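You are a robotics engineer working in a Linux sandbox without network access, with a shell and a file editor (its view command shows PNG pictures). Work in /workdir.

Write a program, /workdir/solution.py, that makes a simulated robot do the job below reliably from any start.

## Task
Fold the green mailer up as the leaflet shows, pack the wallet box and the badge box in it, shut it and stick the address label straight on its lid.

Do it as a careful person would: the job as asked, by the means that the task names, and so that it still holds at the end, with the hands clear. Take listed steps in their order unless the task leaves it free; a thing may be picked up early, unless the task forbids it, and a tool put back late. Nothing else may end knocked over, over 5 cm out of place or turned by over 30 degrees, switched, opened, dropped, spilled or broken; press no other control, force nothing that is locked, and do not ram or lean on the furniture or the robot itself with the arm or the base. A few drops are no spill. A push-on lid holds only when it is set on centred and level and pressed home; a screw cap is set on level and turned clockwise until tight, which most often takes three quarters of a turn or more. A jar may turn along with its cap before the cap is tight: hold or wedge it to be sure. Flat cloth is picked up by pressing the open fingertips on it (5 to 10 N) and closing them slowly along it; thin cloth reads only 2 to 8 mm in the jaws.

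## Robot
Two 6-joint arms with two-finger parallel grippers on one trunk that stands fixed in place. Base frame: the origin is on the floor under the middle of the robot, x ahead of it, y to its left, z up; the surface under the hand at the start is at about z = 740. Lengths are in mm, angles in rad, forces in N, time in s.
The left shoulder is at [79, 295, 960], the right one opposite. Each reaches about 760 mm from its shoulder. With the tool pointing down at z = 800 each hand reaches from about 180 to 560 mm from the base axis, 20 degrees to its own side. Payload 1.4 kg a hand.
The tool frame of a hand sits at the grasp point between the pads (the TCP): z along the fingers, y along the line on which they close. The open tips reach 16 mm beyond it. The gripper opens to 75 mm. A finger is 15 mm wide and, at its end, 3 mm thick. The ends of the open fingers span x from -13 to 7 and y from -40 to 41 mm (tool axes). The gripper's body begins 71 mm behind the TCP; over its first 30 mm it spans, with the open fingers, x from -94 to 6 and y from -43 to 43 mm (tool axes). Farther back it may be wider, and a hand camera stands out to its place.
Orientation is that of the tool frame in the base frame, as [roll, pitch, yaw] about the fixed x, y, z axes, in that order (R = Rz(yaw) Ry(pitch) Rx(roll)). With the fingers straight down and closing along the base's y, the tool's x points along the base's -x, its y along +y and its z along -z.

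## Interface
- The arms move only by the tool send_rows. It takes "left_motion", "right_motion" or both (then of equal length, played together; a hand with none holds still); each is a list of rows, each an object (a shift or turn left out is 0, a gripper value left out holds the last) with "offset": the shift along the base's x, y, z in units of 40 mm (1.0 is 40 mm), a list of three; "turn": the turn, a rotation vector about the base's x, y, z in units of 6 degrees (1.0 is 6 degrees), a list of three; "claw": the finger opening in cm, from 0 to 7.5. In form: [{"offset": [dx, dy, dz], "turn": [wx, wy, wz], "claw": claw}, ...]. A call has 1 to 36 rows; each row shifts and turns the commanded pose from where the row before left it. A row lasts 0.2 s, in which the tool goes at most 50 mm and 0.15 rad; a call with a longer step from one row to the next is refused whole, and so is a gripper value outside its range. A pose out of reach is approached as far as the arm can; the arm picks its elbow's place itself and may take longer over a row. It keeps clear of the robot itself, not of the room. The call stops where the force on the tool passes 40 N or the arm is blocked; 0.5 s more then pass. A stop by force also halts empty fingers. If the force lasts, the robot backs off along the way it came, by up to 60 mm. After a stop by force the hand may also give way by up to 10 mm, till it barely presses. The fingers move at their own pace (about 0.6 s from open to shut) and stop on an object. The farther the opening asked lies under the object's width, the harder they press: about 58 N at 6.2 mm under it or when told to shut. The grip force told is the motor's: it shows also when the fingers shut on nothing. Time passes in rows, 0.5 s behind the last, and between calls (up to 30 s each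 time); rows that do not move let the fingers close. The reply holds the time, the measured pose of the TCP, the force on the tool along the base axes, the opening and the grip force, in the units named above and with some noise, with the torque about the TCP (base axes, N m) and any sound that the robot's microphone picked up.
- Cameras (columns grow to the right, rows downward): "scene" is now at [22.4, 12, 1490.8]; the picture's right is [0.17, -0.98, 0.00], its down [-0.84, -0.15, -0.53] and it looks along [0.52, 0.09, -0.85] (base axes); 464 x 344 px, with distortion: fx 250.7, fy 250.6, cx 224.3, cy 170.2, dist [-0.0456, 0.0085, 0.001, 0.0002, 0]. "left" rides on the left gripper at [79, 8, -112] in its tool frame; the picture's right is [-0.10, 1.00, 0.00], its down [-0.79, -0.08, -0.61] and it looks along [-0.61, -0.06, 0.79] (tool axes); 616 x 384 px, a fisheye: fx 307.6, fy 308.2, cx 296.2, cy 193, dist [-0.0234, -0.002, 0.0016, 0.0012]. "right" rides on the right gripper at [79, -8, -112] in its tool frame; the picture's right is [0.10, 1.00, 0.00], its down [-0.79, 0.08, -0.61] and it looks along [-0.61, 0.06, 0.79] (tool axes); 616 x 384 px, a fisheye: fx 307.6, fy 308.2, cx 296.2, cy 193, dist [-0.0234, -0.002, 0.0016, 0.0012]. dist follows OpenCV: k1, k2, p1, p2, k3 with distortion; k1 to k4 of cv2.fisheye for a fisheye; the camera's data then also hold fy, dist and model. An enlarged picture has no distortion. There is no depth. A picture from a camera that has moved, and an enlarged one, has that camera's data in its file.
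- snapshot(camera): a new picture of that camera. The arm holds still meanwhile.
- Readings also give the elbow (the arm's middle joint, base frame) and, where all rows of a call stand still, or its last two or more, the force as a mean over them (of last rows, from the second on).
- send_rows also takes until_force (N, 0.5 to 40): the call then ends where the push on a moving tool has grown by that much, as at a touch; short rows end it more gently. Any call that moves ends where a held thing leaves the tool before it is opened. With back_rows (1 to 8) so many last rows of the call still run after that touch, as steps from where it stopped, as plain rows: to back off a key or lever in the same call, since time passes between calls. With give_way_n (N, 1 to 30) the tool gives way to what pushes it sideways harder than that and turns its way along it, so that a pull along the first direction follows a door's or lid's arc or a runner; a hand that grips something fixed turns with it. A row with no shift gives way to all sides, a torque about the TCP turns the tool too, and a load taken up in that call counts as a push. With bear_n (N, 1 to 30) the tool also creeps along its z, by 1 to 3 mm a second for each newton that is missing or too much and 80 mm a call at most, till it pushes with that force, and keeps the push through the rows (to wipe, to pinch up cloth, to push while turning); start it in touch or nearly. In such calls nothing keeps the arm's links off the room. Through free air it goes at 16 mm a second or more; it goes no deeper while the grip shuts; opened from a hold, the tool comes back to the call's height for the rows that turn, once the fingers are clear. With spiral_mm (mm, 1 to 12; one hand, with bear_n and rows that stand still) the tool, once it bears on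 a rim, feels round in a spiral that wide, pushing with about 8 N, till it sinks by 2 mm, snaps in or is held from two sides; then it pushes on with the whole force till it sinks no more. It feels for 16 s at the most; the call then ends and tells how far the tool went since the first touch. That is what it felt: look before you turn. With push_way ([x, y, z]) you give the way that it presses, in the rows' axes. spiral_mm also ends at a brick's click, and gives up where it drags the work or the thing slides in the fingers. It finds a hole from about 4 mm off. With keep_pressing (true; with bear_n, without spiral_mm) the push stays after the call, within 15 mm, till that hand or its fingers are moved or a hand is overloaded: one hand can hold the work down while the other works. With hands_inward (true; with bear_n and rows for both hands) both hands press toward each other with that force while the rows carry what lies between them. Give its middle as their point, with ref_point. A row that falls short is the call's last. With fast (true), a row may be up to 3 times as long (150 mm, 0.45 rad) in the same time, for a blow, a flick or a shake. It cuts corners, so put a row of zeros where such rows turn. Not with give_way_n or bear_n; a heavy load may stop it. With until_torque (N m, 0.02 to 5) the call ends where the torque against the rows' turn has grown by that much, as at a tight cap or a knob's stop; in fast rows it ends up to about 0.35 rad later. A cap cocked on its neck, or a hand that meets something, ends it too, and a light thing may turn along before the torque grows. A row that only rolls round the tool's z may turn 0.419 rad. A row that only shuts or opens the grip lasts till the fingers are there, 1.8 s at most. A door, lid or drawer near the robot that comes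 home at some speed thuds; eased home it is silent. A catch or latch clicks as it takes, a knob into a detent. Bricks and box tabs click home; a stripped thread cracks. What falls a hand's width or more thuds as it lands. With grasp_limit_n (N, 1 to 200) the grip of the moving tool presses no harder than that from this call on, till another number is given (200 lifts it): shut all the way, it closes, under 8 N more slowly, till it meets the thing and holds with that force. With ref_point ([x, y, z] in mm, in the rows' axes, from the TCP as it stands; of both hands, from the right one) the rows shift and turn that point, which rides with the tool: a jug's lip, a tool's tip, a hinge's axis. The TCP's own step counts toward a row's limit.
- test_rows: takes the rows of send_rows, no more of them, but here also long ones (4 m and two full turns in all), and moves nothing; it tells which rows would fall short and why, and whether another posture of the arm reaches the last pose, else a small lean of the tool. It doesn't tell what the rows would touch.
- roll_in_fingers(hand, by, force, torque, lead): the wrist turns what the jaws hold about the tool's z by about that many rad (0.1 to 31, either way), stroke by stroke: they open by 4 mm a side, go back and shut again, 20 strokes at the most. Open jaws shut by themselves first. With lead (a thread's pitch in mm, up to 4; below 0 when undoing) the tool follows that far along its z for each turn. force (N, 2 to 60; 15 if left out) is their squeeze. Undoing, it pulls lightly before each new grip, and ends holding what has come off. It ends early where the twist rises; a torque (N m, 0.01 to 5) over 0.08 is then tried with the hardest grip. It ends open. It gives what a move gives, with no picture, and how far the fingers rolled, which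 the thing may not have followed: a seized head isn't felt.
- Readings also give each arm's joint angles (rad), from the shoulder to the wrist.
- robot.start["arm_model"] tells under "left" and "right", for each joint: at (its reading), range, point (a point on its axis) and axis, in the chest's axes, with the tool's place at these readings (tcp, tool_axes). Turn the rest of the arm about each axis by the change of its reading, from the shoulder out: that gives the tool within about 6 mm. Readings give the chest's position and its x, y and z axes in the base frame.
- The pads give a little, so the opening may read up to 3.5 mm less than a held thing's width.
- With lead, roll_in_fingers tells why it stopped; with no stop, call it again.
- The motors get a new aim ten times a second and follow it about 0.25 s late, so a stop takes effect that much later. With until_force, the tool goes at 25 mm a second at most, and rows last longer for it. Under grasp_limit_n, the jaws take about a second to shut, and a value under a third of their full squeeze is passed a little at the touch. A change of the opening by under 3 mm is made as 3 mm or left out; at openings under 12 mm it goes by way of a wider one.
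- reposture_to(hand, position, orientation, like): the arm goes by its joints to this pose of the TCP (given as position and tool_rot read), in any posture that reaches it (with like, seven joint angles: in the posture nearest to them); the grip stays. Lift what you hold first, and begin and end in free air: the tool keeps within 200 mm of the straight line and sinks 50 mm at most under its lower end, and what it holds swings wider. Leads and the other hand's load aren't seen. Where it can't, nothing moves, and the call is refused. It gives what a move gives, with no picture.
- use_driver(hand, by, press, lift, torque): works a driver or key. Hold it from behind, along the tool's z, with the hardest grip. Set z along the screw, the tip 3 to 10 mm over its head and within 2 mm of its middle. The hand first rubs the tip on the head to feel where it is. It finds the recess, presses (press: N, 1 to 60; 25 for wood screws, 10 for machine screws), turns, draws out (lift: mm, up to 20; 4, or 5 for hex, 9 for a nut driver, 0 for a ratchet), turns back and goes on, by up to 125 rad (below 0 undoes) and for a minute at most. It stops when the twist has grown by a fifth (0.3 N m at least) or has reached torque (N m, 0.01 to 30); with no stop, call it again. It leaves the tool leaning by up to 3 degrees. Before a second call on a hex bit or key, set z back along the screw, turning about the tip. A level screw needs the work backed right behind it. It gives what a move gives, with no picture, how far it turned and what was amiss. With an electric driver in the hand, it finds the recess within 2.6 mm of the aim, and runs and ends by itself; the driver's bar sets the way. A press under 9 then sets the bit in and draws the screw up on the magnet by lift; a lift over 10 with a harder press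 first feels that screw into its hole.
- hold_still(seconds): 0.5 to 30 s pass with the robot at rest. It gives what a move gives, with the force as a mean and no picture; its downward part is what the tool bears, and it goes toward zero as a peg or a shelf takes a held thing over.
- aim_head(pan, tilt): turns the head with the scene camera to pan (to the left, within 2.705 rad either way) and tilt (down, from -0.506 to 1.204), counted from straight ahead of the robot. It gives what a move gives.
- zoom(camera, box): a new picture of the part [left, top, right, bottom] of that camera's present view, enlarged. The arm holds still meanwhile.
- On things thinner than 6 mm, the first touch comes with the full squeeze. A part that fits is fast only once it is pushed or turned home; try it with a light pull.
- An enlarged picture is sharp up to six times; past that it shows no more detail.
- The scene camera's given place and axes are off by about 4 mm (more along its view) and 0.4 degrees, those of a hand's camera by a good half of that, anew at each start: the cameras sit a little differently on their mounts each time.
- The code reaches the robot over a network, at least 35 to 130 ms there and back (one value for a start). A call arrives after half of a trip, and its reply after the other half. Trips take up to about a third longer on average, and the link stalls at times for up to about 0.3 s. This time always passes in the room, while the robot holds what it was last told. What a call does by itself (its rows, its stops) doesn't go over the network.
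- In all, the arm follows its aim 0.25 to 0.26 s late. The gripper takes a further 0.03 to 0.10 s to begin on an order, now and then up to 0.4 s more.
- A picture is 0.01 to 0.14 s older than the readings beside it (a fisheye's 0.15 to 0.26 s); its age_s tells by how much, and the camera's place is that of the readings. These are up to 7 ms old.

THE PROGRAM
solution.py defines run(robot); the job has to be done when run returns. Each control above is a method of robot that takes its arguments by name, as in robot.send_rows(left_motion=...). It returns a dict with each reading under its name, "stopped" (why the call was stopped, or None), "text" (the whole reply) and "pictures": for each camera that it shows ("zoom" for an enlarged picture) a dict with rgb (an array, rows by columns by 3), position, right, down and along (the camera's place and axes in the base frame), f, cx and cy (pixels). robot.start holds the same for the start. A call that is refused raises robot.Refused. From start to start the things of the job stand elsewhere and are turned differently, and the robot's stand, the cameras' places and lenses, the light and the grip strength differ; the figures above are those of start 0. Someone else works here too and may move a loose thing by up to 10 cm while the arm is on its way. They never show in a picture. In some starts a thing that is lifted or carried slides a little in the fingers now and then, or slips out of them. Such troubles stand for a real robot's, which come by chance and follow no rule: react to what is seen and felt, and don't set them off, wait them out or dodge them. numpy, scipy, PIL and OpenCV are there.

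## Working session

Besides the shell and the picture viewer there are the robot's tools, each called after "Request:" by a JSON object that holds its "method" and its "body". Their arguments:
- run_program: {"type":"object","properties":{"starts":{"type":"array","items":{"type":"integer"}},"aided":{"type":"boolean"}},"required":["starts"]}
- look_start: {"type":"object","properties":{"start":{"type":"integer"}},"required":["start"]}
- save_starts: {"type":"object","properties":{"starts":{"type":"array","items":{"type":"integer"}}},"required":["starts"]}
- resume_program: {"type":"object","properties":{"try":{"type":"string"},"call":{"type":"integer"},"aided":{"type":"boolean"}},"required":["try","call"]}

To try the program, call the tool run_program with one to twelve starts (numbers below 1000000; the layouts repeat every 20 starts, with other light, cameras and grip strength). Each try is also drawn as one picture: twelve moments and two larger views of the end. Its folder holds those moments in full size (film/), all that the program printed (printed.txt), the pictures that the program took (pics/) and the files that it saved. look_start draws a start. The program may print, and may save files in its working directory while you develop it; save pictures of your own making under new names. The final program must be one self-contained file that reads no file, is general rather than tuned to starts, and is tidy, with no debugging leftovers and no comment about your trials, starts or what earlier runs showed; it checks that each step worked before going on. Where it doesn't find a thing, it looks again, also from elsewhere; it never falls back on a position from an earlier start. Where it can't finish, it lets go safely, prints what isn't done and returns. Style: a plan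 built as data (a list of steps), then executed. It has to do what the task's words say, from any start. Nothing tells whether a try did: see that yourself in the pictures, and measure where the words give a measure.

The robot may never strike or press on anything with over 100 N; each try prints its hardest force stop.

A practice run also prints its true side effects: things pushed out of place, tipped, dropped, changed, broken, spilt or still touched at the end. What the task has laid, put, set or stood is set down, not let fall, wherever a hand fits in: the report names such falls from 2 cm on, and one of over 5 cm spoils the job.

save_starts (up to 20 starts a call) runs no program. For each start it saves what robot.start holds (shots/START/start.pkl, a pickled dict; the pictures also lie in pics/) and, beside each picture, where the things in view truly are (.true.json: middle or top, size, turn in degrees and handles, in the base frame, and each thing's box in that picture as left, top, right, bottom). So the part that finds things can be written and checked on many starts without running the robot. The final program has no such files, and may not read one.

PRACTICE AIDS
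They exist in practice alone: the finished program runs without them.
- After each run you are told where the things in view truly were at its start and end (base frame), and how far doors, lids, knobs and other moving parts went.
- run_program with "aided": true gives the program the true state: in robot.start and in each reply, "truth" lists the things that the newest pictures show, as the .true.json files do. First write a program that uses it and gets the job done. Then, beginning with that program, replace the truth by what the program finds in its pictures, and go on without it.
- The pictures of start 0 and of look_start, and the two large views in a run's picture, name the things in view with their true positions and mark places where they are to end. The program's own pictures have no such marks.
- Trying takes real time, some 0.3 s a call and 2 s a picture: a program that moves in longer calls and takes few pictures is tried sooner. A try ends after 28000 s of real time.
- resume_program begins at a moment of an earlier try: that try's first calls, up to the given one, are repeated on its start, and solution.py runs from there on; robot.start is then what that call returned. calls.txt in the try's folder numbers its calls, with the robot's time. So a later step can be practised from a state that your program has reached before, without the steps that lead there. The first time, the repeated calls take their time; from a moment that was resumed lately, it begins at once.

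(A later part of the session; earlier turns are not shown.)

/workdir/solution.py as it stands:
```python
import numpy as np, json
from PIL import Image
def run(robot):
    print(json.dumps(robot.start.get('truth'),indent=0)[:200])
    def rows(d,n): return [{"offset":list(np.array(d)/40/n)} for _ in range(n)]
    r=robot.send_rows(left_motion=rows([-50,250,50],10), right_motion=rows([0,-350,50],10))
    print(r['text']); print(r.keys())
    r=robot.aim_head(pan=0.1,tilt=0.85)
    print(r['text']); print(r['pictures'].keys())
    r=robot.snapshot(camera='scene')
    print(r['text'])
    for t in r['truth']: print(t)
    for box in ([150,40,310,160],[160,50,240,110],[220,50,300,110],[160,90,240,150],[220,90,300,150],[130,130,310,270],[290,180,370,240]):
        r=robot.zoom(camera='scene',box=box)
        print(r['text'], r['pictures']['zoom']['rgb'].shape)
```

Request:
{"method": "run_program", "body": {"starts": [14], "aided": true}}

```text
start 14: the program ran to its end; ended at 4 s after 10 calls; force stops 0; side effects: none; picture: runs/003_start14/film.png
truly, at the start (base frame, mm): green mailer middle [406.0, 57.0, 741.0], turned -88.0 degrees; wallet box middle [450.0, 349.0, 749.0], turned -94.0 degrees; green mailer inside top [410.0, 58.0, 743.0], turned -88.0 degrees; badge box middle [563.0, 351.0, 748.0], turned -160.0 degrees; address label middle [511.0, -311.0, 815.0], turned -75.0 degrees; green mailer right front ear middle [331.0, -48.0, 741.0], turned to -0.0 degrees (shut 90.0, open 0.0); green mailer front wall middle [326.0, 54.0, 741.0], turned to 0.0 degrees (shut 90.0, open 0.0); green mailer right outer wall middle [410.0, -56.0, 741.0], turned to -0.0 degrees (shut 90.0, open 0.0); green mailer right wall top middle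 [412.0, -88.0, 741.0], turned to -0.0 degrees (shut 90.0, open 0.0); green mailer right inner wall middle [413.0, -120.0, 741.0], turned to -0.0 degrees (shut 90.0, open 0.0); green mailer right back ear middle [490.0, -42.0, 741.0], turned to 0.0 degrees (shut 90.0, open 0.0); green mailer left front ear middle [323.0, 157.0, 741.0], turned to -0.0 degrees (shut 90.0, open 0.0); green mailer back wall middle [487.0, 60.0, 741.0], turned to -0.0 degrees (shut 90.0, open 0.0); green mailer left outer wall middle [402.0, 170.0, 741.0], turned to -0.0 degrees (shut 90.0, open 0.0); green mailer left wall top middle [401.0, 203.0, 741.0], turned to -0.0 degrees (shut 90.0, open 0.0); green mailer right lid wing middle [570.0, -30.0, 741.0], turned to 0.0 degrees (shut 90.0, open 0.0)
truly, at the end (base frame, mm): green mailer middle [406.0, 57.0, 741.0], turned -88.0 degrees; wallet box middle [450.0, 349.0, 749.0], turned -94.0 degrees; green mailer inside top [410.0, 58.0, 743.0], turned -88.0 degrees; badge box middle [563.0, 351.0, 748.0], turned -160.0 degrees; address label middle [511.0, -311.0, 815.0], turned -75.0 degrees; green mailer right inner wall middle [413.0, -120.0, 741.0], turned to -0.0 degrees (shut 90.0, open 0.0); green mailer right wall top middle [412.0, -88.0, 741.0], turned to -0.0 degrees (shut 90.0, open 0.0); green mailer right front ear middle [331.0, -48.0, 741.0], turned to -0.0 degrees (shut 90.0, open 0.0); green mailer right outer wall middle [410.0, -56.0, 741.0], turned to -0.0 degrees (shut 90.0, open 0.0); label feeder middle [550.0, -301.0, 777.0], turned -75.0 degrees; green mailer right back ear middle [490.0, -42.0, 741.0], turned to 0.0 degrees (shut 90.0, open 0.0); green mailer front wall middle [326.0, 54.0, 741.0], turned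 to 0.0 degrees (shut 90.0, open 0.0); green mailer right lid wing middle [570.0, -30.0, 741.0], turned to 0.0 degrees (shut 90.0, open 0.0)
truly, parts that move: green mailer right front ear turns from 90 (shut) to 0 (open) degrees: -0 at the start, -0 to -0 on the way, -0 at the end; green mailer front wall turns from 90 (shut) to 0 (open) degrees: 0 at the start, 0 to 0 on the way, 0 at the end; green mailer right outer wall turns from 90 (shut) to 0 (open) degrees: -0 at the start, -0 to -0 on the way, -0 at the end; green mailer right wall top turns from 90 (shut) to 0 (open) degrees: -0 at the start, -0 to -0 on the way, -0 at the end; green mailer right inner wall turns from 90 (shut) to 0 (open) degrees: -0 at the start, -0 to -0 on the way, -0 at the end; green mailer right back ear turns from 90 (shut) to 0 (open) degrees: 0 at the start, 0 to 0 on the way, 0 at the end; green mailer left front ear turns from 90 (shut) to 0 (open) degrees: -0 at the start, -0 to -0 on the way, -0 at the end; green mailer back wall turns from 90 (shut) to 0 (open) degrees: -0 at the start, -0 to -0 on the way, -0 at the end
0], 'size': [85.0, 52.0, 18.0], 'yaw': -94.0, 'tilt': 0, 'foot_top_z': [740.0, 758.0]}
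{'name': 'green mailer inside', 'top': [410.0, 58.0, 743.0], 'size': [122.0, 76.0], 'yaw': -88.0}
{'name': 'badge box', 'centre': [563.0, 351.0, 748.0], 'size': [80.0, 45.0, 17.0], 'yaw': -160.0, 'tilt': 0, 'foot_top_z': [740.0, 757.0]}
{'name': 'address label', 'centre': [511.0, -311.0, 815.0], 'size': [60.0, 85.0, 0.0], 'yaw': -75.0, 'tilt': 0, 'foot_top_z': [814.0, 816.0]}
{'name': 'green mailer right inner wall', 'centre': [413.0, -120.0, 741.0], 'handles': [[414.0, -142.0, 741.0]], 'moves': 'turns', 'axis': [-1.0, -0.04, 0.0], 'pivot': [412.0, -92.0, 741.0], 'now': -0.0, 'shut_open': [90.0, 0.0]}
{'name': 'green mailer right wall top', 'centre': [412.0, -88.0, 741.0], 'moves': 'turns', 'axis': [-1.0, -0.04, 0.0], 'pivot': [412.0, -85.0, 741.0], 'now': -0.0, 'shut_open': [90.0, 0.0]}
{'name': 'green mailer right front ear', 'centre': [331.0, -48.0, 741.0], 'handles': [[335.0, -65.0, 741.0]], 'moves': 'turns', 'axis': [-1.0, -0.04, 0.0], 'pivot': [328.0, -26.0, 741.0], 'now': -0.0, 'shut_open': [90.0, 0.0]}
{'name': 'green mailer right outer wall', 'centre': [410.0, -56.0, 741.0], 'moves': 'turns', 'axis': [-1.0, -0.04, 0.0], 'pivot': [409.0, -26.0, 741.0], 'now': -0.0, 'shut_open': [90.0, 0.0]}
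{'name': 'label feeder', 'centre': [550.0, -301.0, 777.0], 'size': [120.0, 118.0, 75.0], 'yaw': -75.0, 'tilt': 0, 'foot_top_z': [740.0, 815.0]}
{'name': 'green mailer right back ear', 'centre': [490.0, -42.0, 741.0], 'handles': [[486.0, -59.0, 741.0]], 'moves': 'turns', 'axis': [-1.0, -0.04, 0.0], 'pivot': [491.0, -19.0, 741.0], 'now': 0.0, 'shut_open': [90.0, 0.0]}
{'name': 'green mailer front wall', 'centre': [326.0, 54.0, 741.0], 'moves': 'turns', 'axis': [-0.04, 1.0, 0.0], 'pivot': [355.0, 55.0, 741.0], 'now': 0.0, 'shut_open': [90.0, 0.0]}
{'name': 'green mailer right lid wing', 'centre': [570.0, -30.0, 741.0], 'handles': [[581.0, -50.0, 741.0]], 'moves': 'turns', 'axis': [-1.0, -0.04, 0.0], 'pivot': [568.0, -9.0, 741.0], 'now': 0.0, 'shut_open': [90.0, 0.0]}
2.81 times; it has an f, cx and cy of its own (348, 464, 3)
5.57 times; it has an f, cx and cy of its own (348, 464, 3)
5.56 times; it has an f, cx and cy of its own (348, 464, 3)
5.70 times; it has an f, cx and cy of its own (348, 464, 3)
5.69 times; it has an f, cx and cy of its own (348, 464, 3)
2.44 times; it has an f, cx and cy of its own (348, 464, 3)
5.55 times; it has an f, cx and cy of its own (348, 464, 3)
```

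```bash
cd /workdir; ls -R runs/003_start14; cat runs/003_start14/calls.txt | cut -c1-300; head -80 runs/003_start14/printed.txt | cut -c1-400
```

```text
runs/003_start14:
calls.txt
film
film.png
pics
printed.txt
solution.py

runs/003_start14/film:
00_0s.png
01_0s.png
02_0s.png
03_3s.png
04_3s.png
05_3s.png
06_3s.png
07_3s.png
08_3s.png
09_4s.png
10_4s.png
11_4s.png

runs/003_start14/pics:
000_left.json
000_left.png
000_right.json
000_right.png
000_scene.json
000_scene.png
003_scene.json
003_scene.png
004_zoom.json
004_zoom.png
005_zoom.json
005_zoom.png
006_zoom.json
006_zoom.png
007_zoom.json
007_zoom.png
008_zoom.json
008_zoom.png
009_zoom.json
009_zoom.png
010_zoom.json
010_zoom.png
1 1.8 s send_rows
2 3.1 s aim_head
3 3.1 s snapshot
4 3.2 s zoom
5 3.3 s zoom
6 3.4 s zoom
7 3.5 s zoom
8 3.5 s zoom
9 3.6 s zoom
10 3.7 s zoom
[
{
"name": "green mailer",
"centre": [
406.0,
57.0,
741.0
],
"size": [
166.0,
103.0,
3.0
],
"yaw": -88.0,
"tilt": 0,
"foot_top_z": [
740.0,
743.0
]
},
{
"name": "wallet box",
"centre": [
450.0,
349.0
clock: 1.8
left_position: [195.6, 642.9, 1008.9]
left_tool_rot: [3.122, -0.007, -3.132]
left_contact_force: [-0.4, -1.9, -1.8]
left_torque: [0.05, 0.0, 0.02]
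left_width: 74.9
left_finger_force: 0.1
left_joint angles: [-1.08, 0.461, 0.0, 1.141, 1.525, 1.587, -1.073]
left_elbow: [125.1, 421.1, 1196.0]
left hand out of reach, approached as far as the arm can: row 6 (row 6: joint 4 at its end (1 is at the shoulder); short by 9.0 mm and 0.0 rad)
right_position: [274.4, -263.9, 983.8]
right_tool_rot: [3.141, 0.026, 3.138]
right_contact_force: [1.9, 0.1, 0.3]
right_torque: [-0.01, -0.02, -0.01]
right_width: 74.9
right_finger_force: 0.1
right_joint angles: [0.14, -0.066, 0.0, 1.871, 1.311, 1.574, 0.143]
right_elbow: [61.9, -299.9, 1223.0]
left joints allow a turn about the tool's z of: [0.873, 0.0]
right joints allow a turn about the tool's z of: [1.92, -2.269]
chest position: [-0.1, 0.1, 960.0]
chest axes: [[1.0, 0.0, 0.0], [0.0, 1.0, -0.0001], [0.0, 0.0001, 1.0]]
head pan, tilt: [0.014, 1.201]
dict_keys(['stopped', 'text', 'clock', 'left_position', 'left_tool_rot', 'left_contact_force', 'left_torque', 'left_width', 'left_finger_force', 'left_joint angles', 'left_elbow', 'left hand out of reach, approached as far as the arm can', 'right_position', 'right_tool_rot', 'right_contact_force', 'right_torque', 'right_width', 'right_finger_force', 'right_joint angles', 'right_elbow', "left joint
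clock: 3.1
left_position: [195.9, 643.3, 1009.0]
left_tool_rot: [3.119, -0.005, -3.133]
left_contact_force: [-0.2, -1.6, -0.1]
left_torque: [-0.01, -0.01, 0.01]
left_width: 74.9
left_finger_force: 0.1
left_joint angles: [-1.08, 0.461, 0.0, 1.141, 1.524, 1.587, -1.073]
left_elbow: [125.1, 421.1, 1196.0]
right_position: [274.3, -264.0, 983.8]
right_tool_rot: [3.141, 0.026, 3.138]
right_contact_force: [0.2, 0.9, 0.6]
right_torque: [-0.01, -0.02, 0.0]
right_width: 74.9
right_finger_force: 0.0
right_joint angles: [0.14, -0.066, 0.0, 1.871, 1.311, 1.574, 0.145]
right_elbow: [61.9, -299.9, 1223.0]
chest position: [-0.1, 0.0, 960.0]
chest axes: [[1.0, 0.0, 0.0], [0.0, 1.0, 0.0], [0.0, 0.0, 1.0]]
head pan, tilt: [0.099, 0.85]
dict_keys([])
taken
{'name': 'green mailer', 'centre': [406.0, 57.0, 741.0], 'size': [166.0, 103.0, 3.0], 'yaw': -88.0, 'tilt': 0, 'foot_top_z': [740.0, 743.0]}
{'name': 'wallet box', 'centre': [450.0, 349.0, 749.0], 'size': [85.0, 52.0, 18.0], 'yaw': -94.0, 'tilt': 0, 'foot_top_z': [740.0, 758.0]}
{'name': 'green mailer inside', 'top': [410.0, 58.0, 743.0], 'size': [122.0, 76.0], 'yaw': -88.0}
{'name': 'badge box', 'centre': [563.0, 351.0, 748.0], 'size': [80.0, 45.0, 17.0], 'yaw': -160.0, 'tilt': 0, 'foot_top_z': [740.0, 757.0]}
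{'name': 'address label', 'centre': [511.0, -311.0, 815.0], 'size': [60.0, 85.0, 0.0], 'yaw': -75.0, 'tilt': 0, 'foot_top_z': [814.0, 816.0]}
{'name': 'green mailer right inner wall', 'centre': [413.0, -120.0, 741.0], 'handles': [[414.0, -142.0, 741.0]], 'moves': 'turns', 'axis': [-1.0, -0.04, 0.0], 'pivot': [412.0, -92.0, 741.0], 'now': -0.0, 'shut_open': [90.0, 0.0]}
{'name': 'green mailer right wall top', 'centre': [412.0, -88.0, 741.0], 'moves': 'turns', 'axis': [-1.0, -0.04, 0.0], 'pivot': [412.0, -85.0, 741.0], 'now': -0.0, 'shut_open': [90.0, 0.0]}
{'name': 'green mailer right front ear', 'centre': [331.0, -48.0, 741.0], 'handles': [[335.0, -65.0, 741.0]], 'moves': 'turns', 'axis': [-1.0, -0.04, 0.0], 'pivot': [328.0, -26.0, 741.0], 'now': -0.0, 'shut_open': [90.0, 0.0]}
{'name': 'green mailer right outer wall', 'centre': [410.0, -56.0, 741.0], 'moves': 'turns', 'axis': [-1.0, -0.04, 0.0], 'pivot': [409.0, -26.0, 741.0], 'now': -0.0, 'shut_open': [90.0, 0.0]}
```

View /workdir/runs/003_start14/film.png

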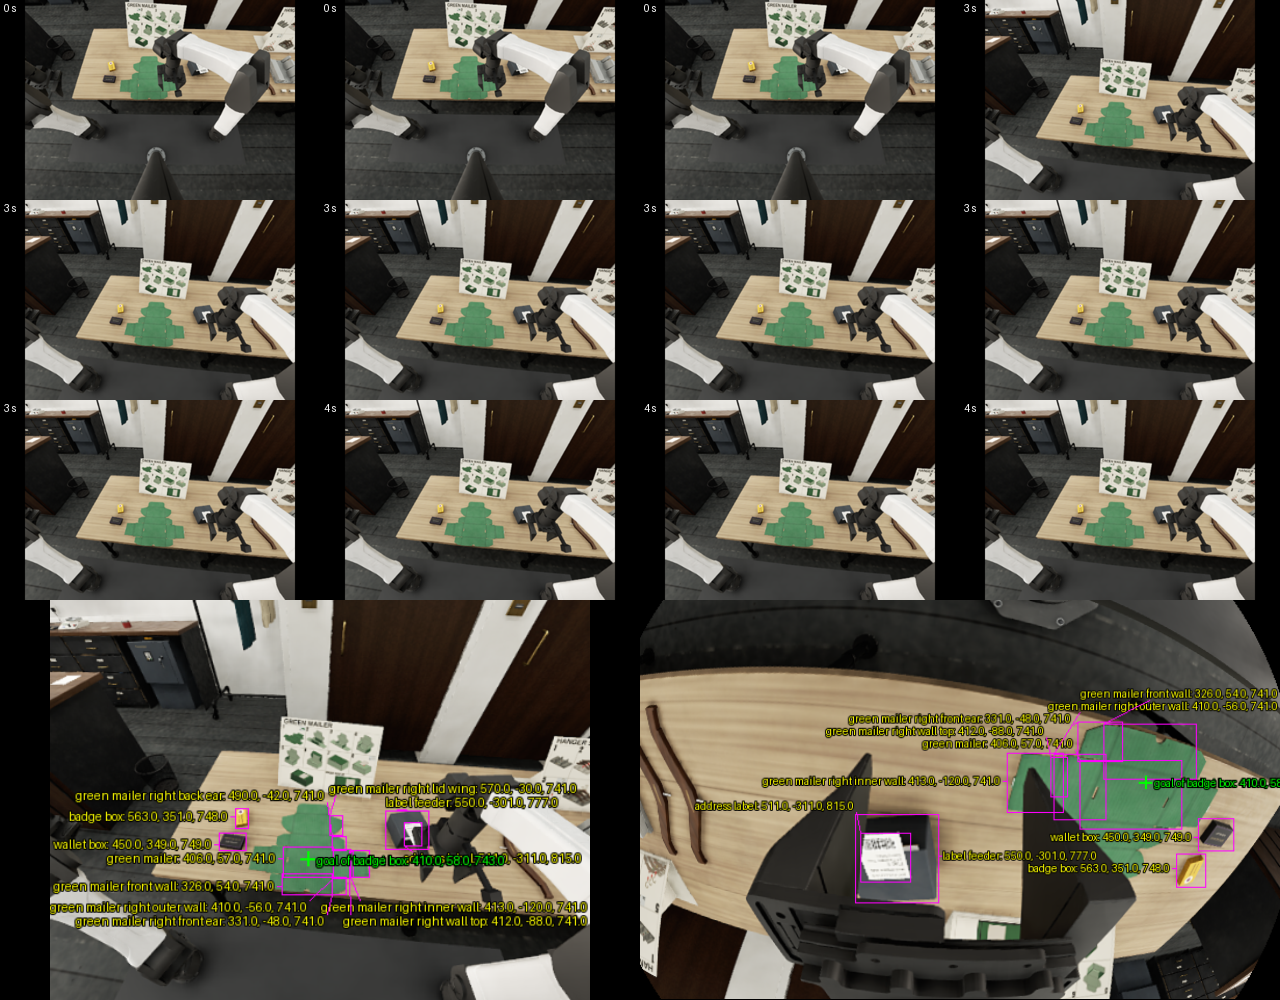

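```bash
cd /workdir; mkdir -p tools; cat > tools/mont.py <<'E'
import sys
from PIL import Image, ImageDraw
def mont(files,out,cols=3,scale=1.0):
    ims=[Image.open(f).convert('RGB') for f in files]
    ims=[im.resize((int(im.width*scale),int(im.height*scale)),Image.LANCZOS) for im in ims]
    w=max(i.width for i in ims);h=max(i.height for i in ims)
    rows=(len(ims)+cols-1)//cols
    W=Image.new('RGB',(w*min(cols,len(ims)),h*rows))
    for i,im in enumerate(ims):
        d=ImageDraw.Draw(im); d.text((3,3),'/'.join(files[i].split('/')[-1:]),fill=(255,0,255))
        W.paste(im,((i%cols)*w,(i//cols)*h))
    W.save(out)
if __name__=='__main__':
    mont(sys.argv[4:],sys.argv[1],int(sys.argv[2]),float(sys.argv[3]))
E
python3 tools/mont.py /tmp/m.png 3 1 runs/003_start14/pics/003_scene.png runs/003_start14/pics/*zoom.png
```

```text
(no output)
```

View /tmp/m.png

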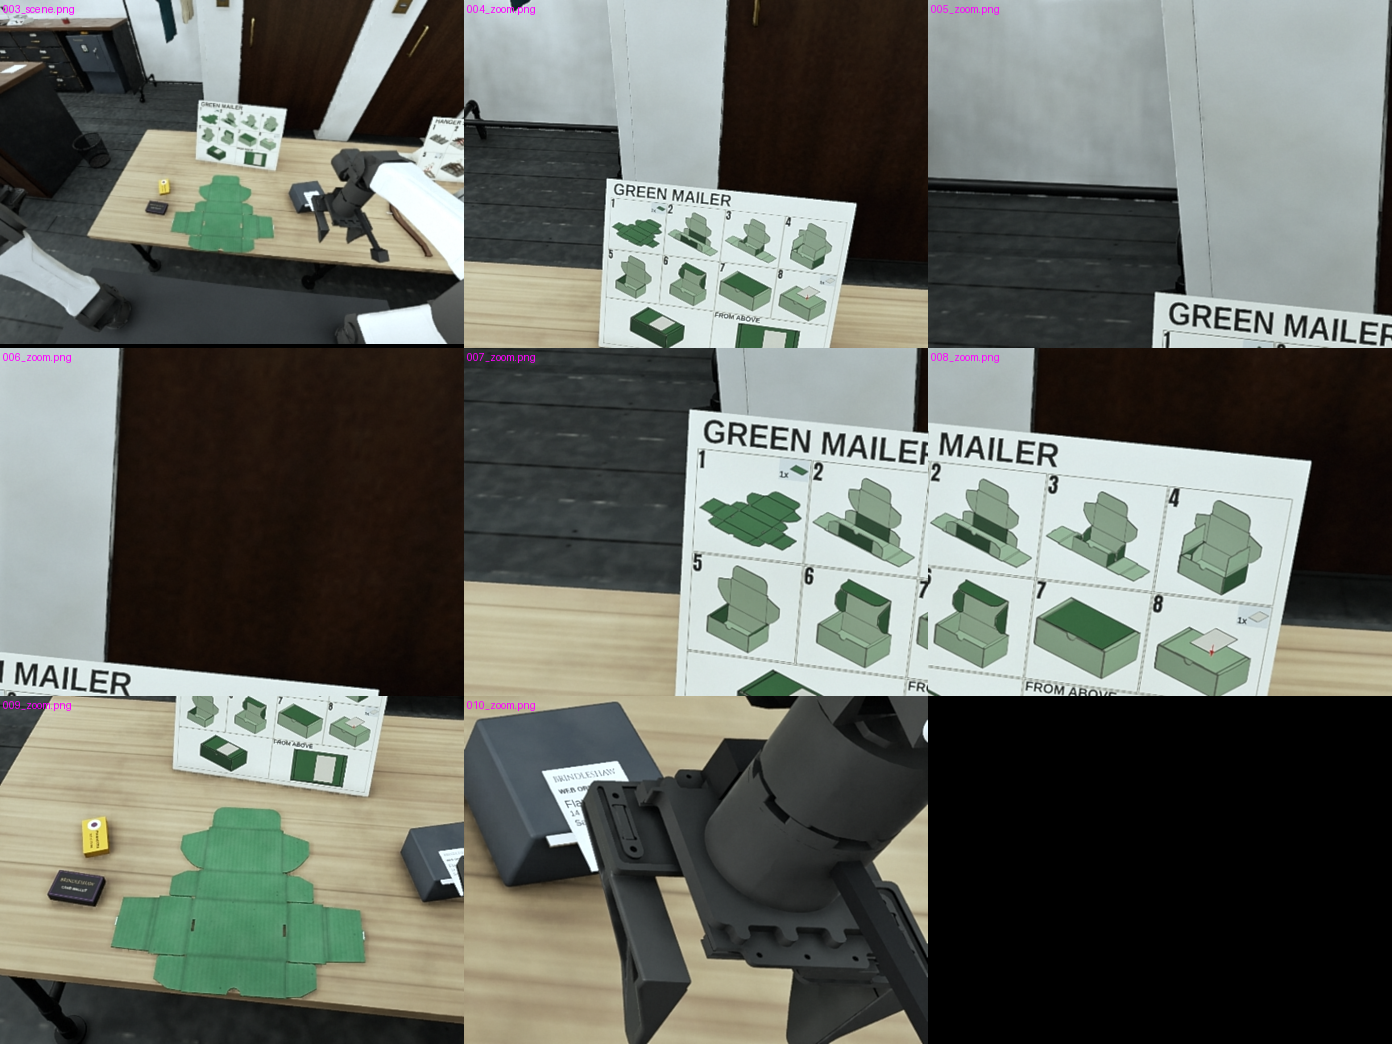

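```bash
cd /workdir; cat > tools/geom.py <<'E'
import json,numpy as np,collections
D=collections.defaultdict(list)
for s in range(20):
    T={}
    for c in ['scene','left','right']:
        for t in json.load(open(f'shots/{s}/pics/000_{c}.true.json'))['things']: T[t['name']]=t
    m=T['green mailer']; a=np.radians(m['yaw']); c=np.array(m['centre'])
    R=np.array([[np.cos(a),-np.sin(a),0],[np.sin(a),np.cos(a),0],[0,0,1]])
    for n,t in T.items():
        if 'moves' in t:
            D[n].append(np.r_[R.T@(np.array(t['centre'])-c),R.T@(np.array(t['pivot'])-c),R.T@np.array(t['axis']), R.T@(np.array(t.get('handles',[c])[0])-c),t['shut_open']])
np.set_printoptions(precision=1,suppress=True,linewidth=200)
for n in sorted(D): print(f'{n[13:]:20s}',len(D[n]),np.mean(D[n],0))
E
python3 tools/geom.py; cat runs/003_start14/pics/009_zoom.json; grep -n "truth\|dict_keys" runs/003_start14/printed.txt | head
```

```text
back wall            14 [-0.2 81.2  0.1 -0.2 51.5  0.   1.   0.   0.   0.   0.   0.  90.   0. ]
front wall           16 [ -0.1 -80.6   0.1  -0.2 -51.5  -0.1  -1.   -0.    0.    0.    0.    0.   90.    0. ]
left back ear        12 [-102.8   79.4   -0.2  -80.3   81.5   -0.2   -0.     1.     0.  -119.7   75.7   -0.2   90.     0. ]
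left front ear       16 [-102.5  -79.7    0.1  -79.9  -82.     0.1   -0.     1.     0.  -119.4  -75.8    0.1   90.     0. ]
left inner wall      16 [-177.9   -0.4    0.1 -149.2   -0.4    0.1   -0.     1.     0.  -199.4   -0.5    0.    90.     0. ]
left lid wing        7 [ -93.3  160.6   -0.1  -72.   159.    -0.3    0.     1.     0.  -113.9  170.9    0.    90.     0. ]
left outer wall      19 [-113.    -0.3   -0.1  -83.5   -0.2   -0.1   -0.     1.     0.     0.     0.     0.    90.     0. ]
left wall top        18 [-145.9   -0.2    0.1 -142.5   -0.3    0.1   -0.     1.     0.     0.     0.     0.    90.     0. ]
lid                  4 [ -0.1 160.8   0.   -0.1 111.    0.2   1.   -0.    0.    0.    0.    0.   90.    0. ]
right back ear       16 [102.   79.9  -0.1  79.5  81.9  -0.1   0.   -1.    0.  119.2  76.   -0.1  90.    0. ]
right front ear      20 [102.4 -79.4   0.2  79.8 -81.6   0.2   0.   -1.    0.  119.4 -75.4   0.1  90.    0. ]
right inner wall     16 [177.8   0.4   0.1 149.1   0.4   0.1   0.   -1.    0.  199.    0.6   0.1  90.    0. ]
right lid wing       6 [ 92.6 161.1   0.   71.2 159.2   0.    0.   -1.    0.  113.2 171.4   0.   90.    0. ]
right outer wall     20 [112.9   0.1   0.1  83.1   0.2   0.1   0.   -1.    0.    0.    0.    0.   90.    0. ]
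right wall top       19 [145.7   0.3   0.2 142.3   0.3   0.2   0.   -1.    0.    0.    0.    0.   90.    0. ]
{"position": [32.7, 7.8, 1503.0], "right": [0.0989, -0.9951, 0.0], "down": [-0.7472, -0.0742, -0.6605], "along": [0.6573, 0.0653, -0.7508], "f": 487.6, "cx": 242.9, "cy": 99.4, "age_s": 0.111}49:dict_keys(['stopped', 'text', 'clock', 'left_position', 'left_tool_rot', 'left_contact_force', 'left_torque', 'left_width', 'left_finger_force', 'left_joint angles', 'left_elbow', 'left hand out of reach, approached as far as the arm can', 'right_position', 'right_tool_rot', 'right_contact_force', 'right_torque', 'right_width', 'right_finger_force', 'right_joint angles', 'right_elbow', "left joints allow a turn about the tool's z of", "right joints allow a turn about the tool's z of", 'chest position', 'chest axes', 'head pan, tilt', 'truth', 'pictures'])
70:dict_keys([])
```

```bash
cd /workdir; pip list 2>/dev/null; which gcc g++ cc; tail -5 runs/003_start14/printed.txt | cut -c1-200
```

```text
5.56 times; it has an f, cx and cy of its own (348, 464, 3)
5.70 times; it has an f, cx and cy of its own (348, 464, 3)
5.69 times; it has an f, cx and cy of its own (348, 464, 3)
2.44 times; it has an f, cx and cy of its own (348, 464, 3)
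5.55 times; it has an f, cx and cy of its own (348, 464, 3)which: no gcc in (/usr/local/sbin:/usr/local/bin:/usr/sbin:/usr/bin:/sbin:/bin)
which: no g++ in (/usr/local/sbin:/usr/local/bin:/usr/sbin:/usr/bin:/sbin:/bin)
which: no cc in (/usr/local/sbin:/usr/local/bin:/usr/sbin:/usr/bin:/sbin:/bin)
```

```bash
cd /workdir; python3 -c "
from PIL import Image
im=Image.open('shots/14/pics/000_right.png'); im.resize((1232,768),Image.LANCZOS).save('/tmp/m.png')"
```

```text
(no output)
```

View /tmp/m.png

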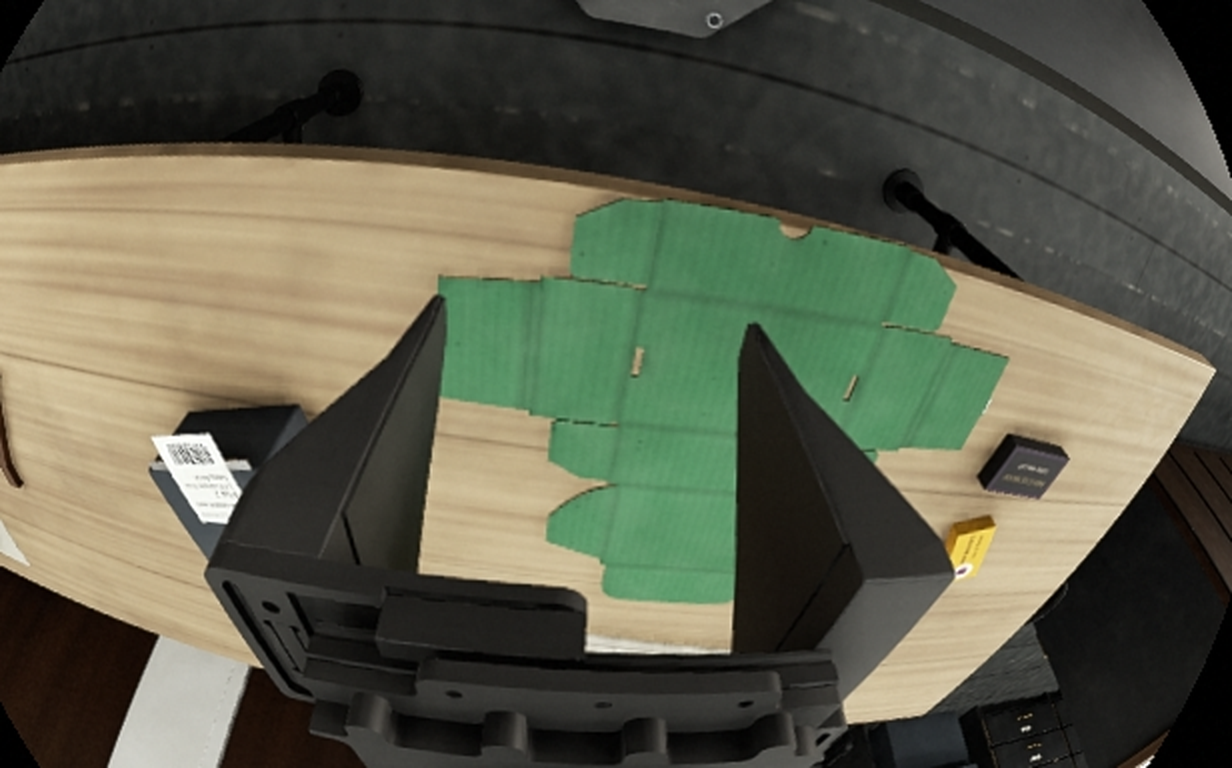

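```bash
cd /workdir; mkdir -p dev; cat > dev/lib0.py <<'E'
import numpy as np, json, pickle, time
import cv2
from scipy.spatial.transform import Rotation as Rot
np.set_printoptions(precision=1,suppress=True,linewidth=200)
DOWN=np.diag([-1.,1,-1])
def rx(a): return Rot.from_euler('x',a,degrees=True).as_matrix()
def ry(a): return Rot.from_euler('y',a,degrees=True).as_matrix()
def rz(a): return Rot.from_euler('z',a,degrees=True).as_matrix()
def rv(R): return Rot.from_matrix(R).as_rotvec()
def mat(v): return Rot.from_rotvec(v).as_matrix()
class Bot:
    def __init__(s,robot):
        s.r=robot; s.last=dict(robot.start); s.cmd={h:s.pose(h) for h in('left','right')}; s.log=[]
    def pose(s,h):
        return np.array(s.last[h+'_position'],float),Rot.from_euler('xyz',s.last[h+'_tool_rot']).as_matrix()
    def take(s,r):
        s.last.update(r); return r
    def rows(s,h,p,R,n,claw=None):
        p0,R0=s.cmd[h]
        d=(np.array(p)-p0)/n/40; w=np.degrees(rv(R@R0.T))/n/6
        out=[{'offset':d.tolist(),'turn':w.tolist()} for _ in range(n)]
        if claw is not None: out[0]['claw']=claw/10
        return out
    def go(s,step=30,n=None,claw={},tag='',**kw):
        T={h:kw.pop(h) for h in('left','right') if h in kw}
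        T={h:(np.array(t[0],float),s.cmd[h][1] if t[1] is None else t[1]) for h,t in T.items()}
        if n is None:
            n=max(1,*[int(np.ceil(max(np.linalg.norm(t[0]-s.cmd[h][0])/step,np.linalg.norm(rv(t[1]@s.cmd[h][1].T))/0.12))) for h,t in T.items()])
        A={h+'_motion':s.rows(h,*t,n,claw.get(h)) for h,t in T.items()}
        for i in range(0,n,36):
            r=s.take(s.r.send_rows(**{k:v[i:i+36] for k,v in A.items()},**kw))
        for h,t in T.items():
            s.cmd[h]=t
            p,R=s.pose(h)
            print(tag,h,'p',p,'err',p-t[0],'rot',np.degrees(rv(R@t[1].T)),'F',r[h+'_contact_force'],'w',r[h+'_width'],'stop',r['stopped'],[l for l in r['text'].split('\n') if 'reach' in l or 'sound' in l or 'heard' in l])
        return r
    def zoom_at(s,cam,P,half,pic=None):
        pic=pic or s.r.snapshot(camera=cam)['pictures'][cam]
        u,v=project(pic,np.array([P],float))[0]
        H,W=pic['rgb'].shape[:2]; hh=half*H/W
        u=np.clip(u,half,W-half); v=np.clip(v,hh,H-hh)
        return s.r.zoom(camera=cam,box=[float(u-half),float(v-hh),float(u+half),float(v+hh)])
def project(pic,P):
    A=np.array([pic['right'],pic['down'],pic['along']],float)
    q=(np.asarray(P,float)-np.array(pic['position']))@A.T
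    x=q[...,0]/q[...,2]; y=q[...,1]/q[...,2]
    m=pic.get('model'); d=pic.get('dist')
    if m=='fisheye':
        rr=np.hypot(q[...,0],q[...,1])+1e-9; t=np.arctan2(rr,q[...,2])
        k=t*(1+d[0]*t**2+d[1]*t**4+d[2]*t**6+d[3]*t**8)/rr
        x=q[...,0]*k; y=q[...,1]*k
    elif m=='radial':
        r2=x*x+y*y; k=1+d[0]*r2+d[1]*r2**2+d[4]*r2**3
        x,y=x*k+2*d[2]*x*y+d[3]*(r2+2*x*x), y*k+d[2]*(r2+2*y*y)+2*d[3]*x*y
    return np.stack([pic['f']*x+pic['cx'],pic.get('fy',pic['f'])*y+pic['cy']],-1)
E
cat > dev/e1.py <<'E'
def run(robot):
    b=Bot(robot)
    b.go(left=([300,400,960],DOWN),right=([300,-420,980],DOWN))
    b.take(robot.aim_head(pan=0.1,tilt=1.0))
    pic=robot.snapshot(camera='scene')['pictures']['scene']
    for P in ([340,-60,742],[340,170,742],[470,-60,742],[470,170,742],[600,0,742],[600,130,742],[400,60,742]):
        b.zoom_at('scene',P,40,pic)
    b.zoom_at('scene',[520,-310,815],40,pic)
    b.zoom_at('scene',[500,350,750],50,pic)
    # leaflet with the left hand camera
    b.go(left=([480,120,960],ry(-25)@DOWN))
    pic=robot.snapshot(camera='left')['pictures']['left']
    b.go(left=([480,120,900],ry(-25)@rz(0)@DOWN))
    pic=robot.snapshot(camera='left')['pictures']['left']
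    b.go(left=([300,300,1000],DOWN))
    # gripper shape
    b.go(right=([400,-100,1050],ry(-60)@DOWN))
    b.take(robot.aim_head(pan=-0.2,tilt=0.85))
    for R,c in ((ry(-60)@DOWN,75),(ry(-60)@DOWN,0),(ry(-60)@DOWN@rz(90),0),(ry(-60)@DOWN@rz(-90),0),(rx(60)@ry(-30)@DOWN,0)):
        b.go(right=([400,-100,1050],R),claw={'right':c})
        robot.hold_still(seconds=1)
        p,R=b.pose('right')
        b.zoom_at('scene',p-R[:,2]*50,65)
    robot.snapshot(camera='right')
E
cat dev/lib0.py dev/e1.py > solution.py
```

```text
(no output)
```

Request:
{"method": "run_program", "body": {"starts": [14]}}

```text
start 14: the program ran to its end; ended at 41 s after 40 calls; force stops 0; side effects: none; picture: runs/004_start14/film.png
truly, at the start (base frame, mm): green mailer middle [406.0, 57.0, 741.0], turned -88.0 degrees; wallet box middle [450.0, 349.0, 749.0], turned -94.0 degrees; green mailer inside top [410.0, 58.0, 743.0], turned -88.0 degrees; badge box middle [563.0, 351.0, 748.0], turned -160.0 degrees; address label middle [511.0, -311.0, 815.0], turned -75.0 degrees; green mailer right front ear middle [331.0, -48.0, 741.0], turned to -0.0 degrees (shut 90.0, open 0.0); green mailer front wall middle [326.0, 54.0, 741.0], turned to 0.0 degrees (shut 90.0, open 0.0); green mailer right outer wall middle [410.0, -56.0, 741.0], turned to -0.0 degrees (shut 90.0, open 0.0); green mailer right wall top middle [412.0, -88.0, 741.0], turned to -0.0 degrees (shut 90.0, open 0.0); green mailer right inner wall middle [413.0, -120.0, 741.0], turned to -0.0 degrees (shut 90.0, open 0.0); green mailer right back ear middle [490.0, -42.0, 741.0], turned to 0.0 degrees (shut 90.0, open 0.0); green mailer left front ear middle [323.0, 157.0, 741.0], turned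 to -0.0 degrees (shut 90.0, open 0.0); green mailer back wall middle [487.0, 60.0, 741.0], turned to -0.0 degrees (shut 90.0, open 0.0); green mailer left outer wall middle [402.0, 170.0, 741.0], turned to -0.0 degrees (shut 90.0, open 0.0); green mailer left wall top middle [401.0, 203.0, 741.0], turned to -0.0 degrees (shut 90.0, open 0.0); green mailer right lid wing middle [570.0, -30.0, 741.0], turned to 0.0 degrees (shut 90.0, open 0.0)
truly, at the end (base frame, mm): green mailer middle [406.0, 57.0, 741.0], turned -88.0 degrees; wallet box middle [450.0, 349.0, 749.0], turned -94.0 degrees; green mailer inside top [410.0, 58.0, 743.0], turned -88.0 degrees; badge box middle [563.0, 351.0, 748.0], turned -160.0 degrees; address label middle [511.0, -311.0, 815.0], turned -75.0 degrees; green mailer left inner wall middle [400.0, 235.0, 741.0], turned to -0.0 degrees (shut 90.0, open 0.0); green mailer left wall top middle [401.0, 203.0, 741.0], turned to -0.0 degrees (shut 90.0, open 0.0); green mailer right wall top middle [412.0, -88.0, 741.0], turned to -0.0 degrees (shut 90.0, open 0.0); green mailer right inner wall middle [413.0, -120.0, 741.0], turned to -0.0 degrees (shut 90.0, open 0.0); green mailer left front ear middle [323.0, 157.0, 741.0], turned to -0.0 degrees (shut 90.0, open 0.0); green mailer right outer wall middle [410.0, -56.0, 741.0], turned to -0.0 degrees (shut 90.0, open 0.0); green mailer left outer wall middle [402.0, 170.0, 741.0], turned to -0.0 degrees (shut 90.0, open 0.0); green mailer right front ear middle [331.0, -48.0, 741.0], turned to -0.0 degrees (shut 90.0, open 0.0); green mailer right back ear middle [490.0, -42.0, 741.0], turned to 0.0 degrees (shut 90.0, open 0.0); green mailer front wall middle [326.0, 54.0, 741.0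], turned to 0.0 degrees (shut 90.0, open 0.0); green mailer left back ear middle [482.0, 163.0, 741.0], turned to 0.0 degrees (shut 90.0, open 0.0)
truly, parts that move: green mailer right front ear turns from 90 (shut) to 0 (open) degrees: -0 at the start, -0 to -0 on the way, -0 at the end; green mailer front wall turns from 90 (shut) to 0 (open) degrees: 0 at the start, 0 to 0 on the way, 0 at the end; green mailer right outer wall turns from 90 (shut) to 0 (open) degrees: -0 at the start, -0 to -0 on the way, -0 at the end; green mailer right wall top turns from 90 (shut) to 0 (open) degrees: -0 at the start, -0 to -0 on the way, -0 at the end; green mailer right inner wall turns from 90 (shut) to 0 (open) degrees: -0 at the start, -0 to -0 on the way, -0 at the end; green mailer right back ear turns from 90 (shut) to 0 (open) degrees: 0 at the start, 0 to 0 on the way, 0 at the end; green mailer left front ear turns from 90 (shut) to 0 (open) degrees: -0 at the start, -0 to -0 on the way, -0 at the end; green mailer back wall turns from 90 (shut) to 0 (open) degrees: -0 at the start, -0 to -0 on the way, -0 at the end
 left p [294.1 399.4 962. ] err [-5.9 -0.6  2. ] rot [-0.   1.2 -0.1] F [-0.7, -0.3, -1.1] w 74.9 stop None []
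 right p [ 300.3 -420.7  978. ] err [ 0.3 -0.7 -2. ] rot [-0.8 -0.6 -0.1] F [-0.4, 0.2, -0.8] w 74.9 stop None []
 left p [475.8 119.6 963.4] err [-4.2 -0.4  3.4] rot [-0.3  0.5 -0.5] F [0.8, -0.8, -0.1] w 74.9 stop None []
 left p [480.3 117.5 908.4] err [ 0.3 -2.5  8.4] rot [-0.7 -0.4 -0.4] F [0.7, 0.8, 0.4] w 74.9 stop None []
 left p [304.5 303.3 998.6] err [ 4.5  3.3 -1.4] rot [ 0.5 -0.2  0. ] F [1.1, -0.3, 0.4] w 74.9 stop None []
 right p [ 396.7 -103.6 1053.1] err [-3.3 -3.6  3.1] rot [-0.2  0.2  0.3] F [-0.4, -1.0, -1.3] w 74.9 stop None []
 right p [ 396.6 -103.4 1053. ] err [-3.4 -3.4  3. ] rot [-0.2  0.2  0.3] F [-0.6, -0.1, 0.0] w 74.9 stop None []
 right p [ 397.7 -101.7 1052.3] err [-2.3 -1.7  2.3] rot [-0.   0.   0.1] F [-0.8, -0.2, -0.1] w 0.0 stop None []
 right p [ 399.2  -99.6 1046.3] err [-0.8  0.4 -3.7] rot [-0.6  0.6  0.1] F [0.7, -0.3, 2.0] w 0.0 stop None []
 right p [ 399.5 -101.3 1053. ] err [-0.5 -1.3  3. ] rot [ 0.7  0.3 -0.1] F [0.6, -0.1, -0.2] w 0.0 stop None []
 right p [ 400.1  -99.6 1046.6] err [ 0.1  0.4 -3.4] rot [-0.5  0.7  0.2] F [1.0, 0.3, 0.4] w 0.0 stop None []
```

```bash
cd /workdir; ls runs/004_start14/pics/*.png | xargs -n1 basename | tr '\n' ' '; P=runs/004_start14/pics; python3 tools/mont.py /tmp/m.png 3 1.3 $(ls $P/*zoom.png | tail -5) $P/040_right.png;  python3 tools/mont.py /tmp/m2.png 3 1 $(ls $P/*zoom.png | head -9) 
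```

```text
000_left.png 000_right.png 000_scene.png 003_scene.png 004_zoom.png 005_zoom.png 006_zoom.png 007_zoom.png 008_zoom.png 009_zoom.png 010_zoom.png 011_zoom.png 012_zoom.png 014_left.png 016_left.png 024_scene.png 025_zoom.png 028_scene.png 029_zoom.png 033_scene.png 034_zoom.png 038_scene.png 039_zoom.png 043_scene.png 044_zoom.png 045_right.png Traceback (most recent call last):
  File "/workdir/tools/mont.py", line 14, in <module>
    mont(sys.argv[4:],sys.argv[1],int(sys.argv[2]),float(sys.argv[3]))
    ~~~~^^^^^^^^^^^^^^^^^^^^^^^^^^^^^^^^^^^^^^^^^^^^^^^^^^^^^^^^^^^^^^
  File "/workdir/tools/mont.py", line 4, in mont
    ims=[Image.open(f).convert('RGB') for f in files]
         ~~~~~~~~~~^^^
    fp = builtins.open(filename, "rb")
FileNotFoundError: [Errno 2] No such file or directory: 'runs/004_start14/pics/040_right.png'
```

View /tmp/m.png

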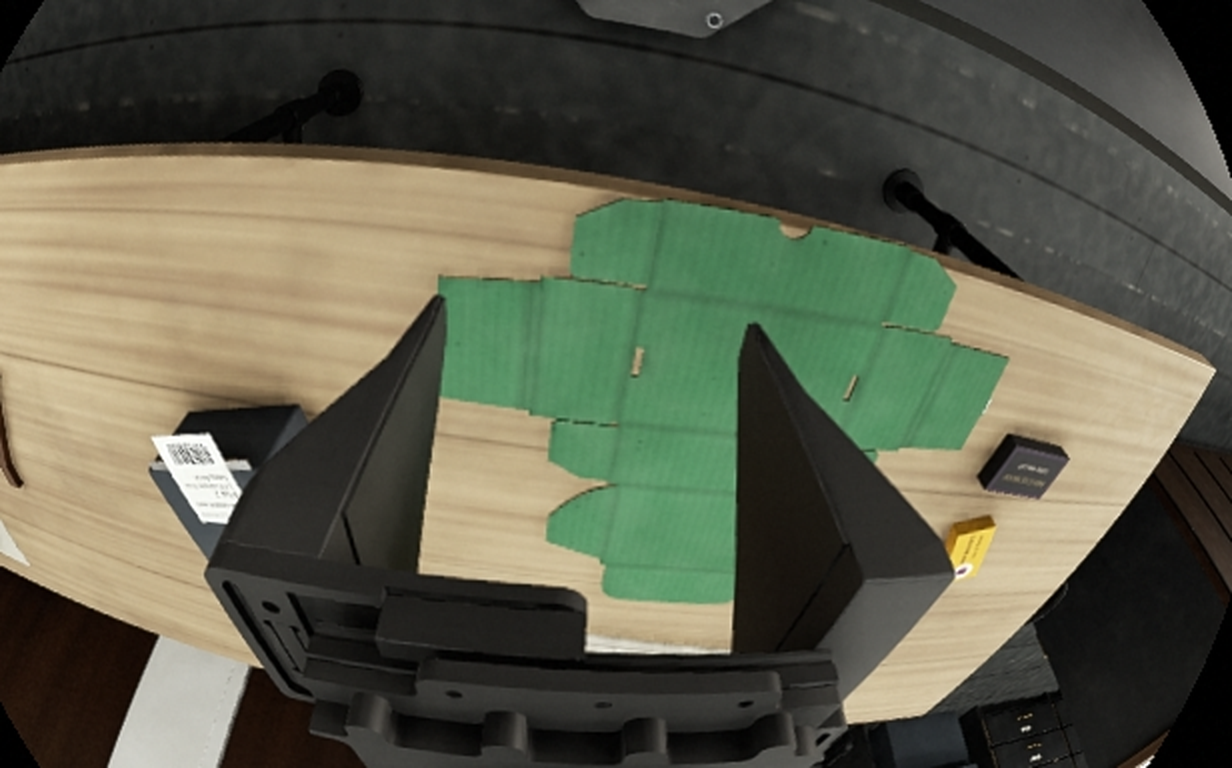

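View /tmp/m2.png

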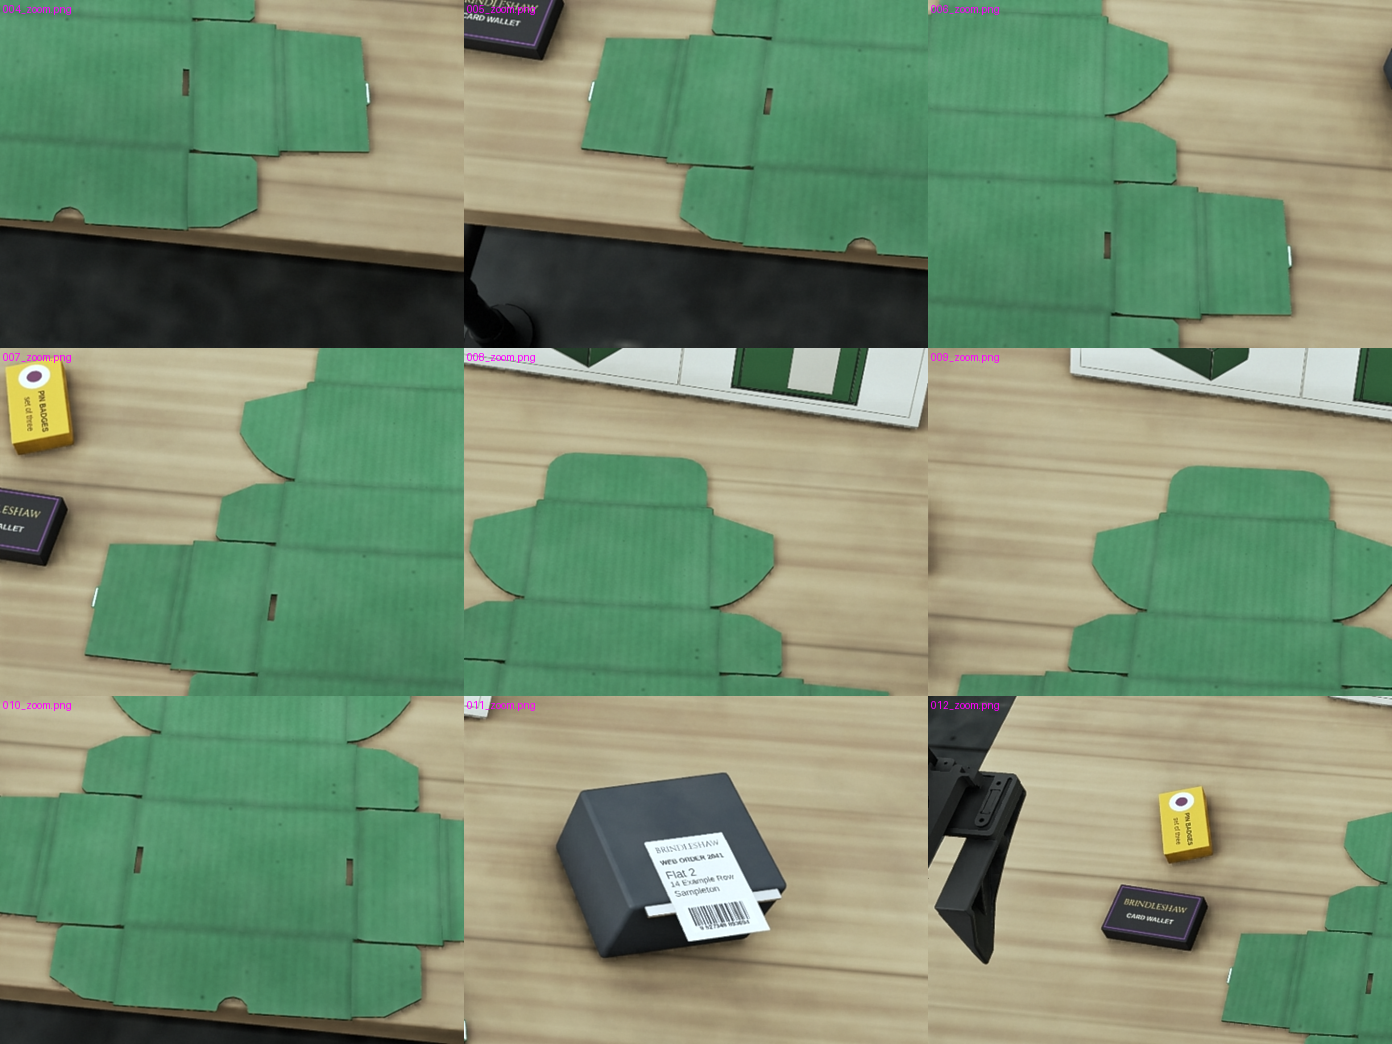

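```bash
cd /workdir; P=runs/004_start14/pics; python3 tools/mont.py /tmp/m.png 3 1.0 $(ls $P/*zoom.png | tail -5) $P/045_right.png $P/014_left.png $P/016_left.png
```

```text
(no output)
```

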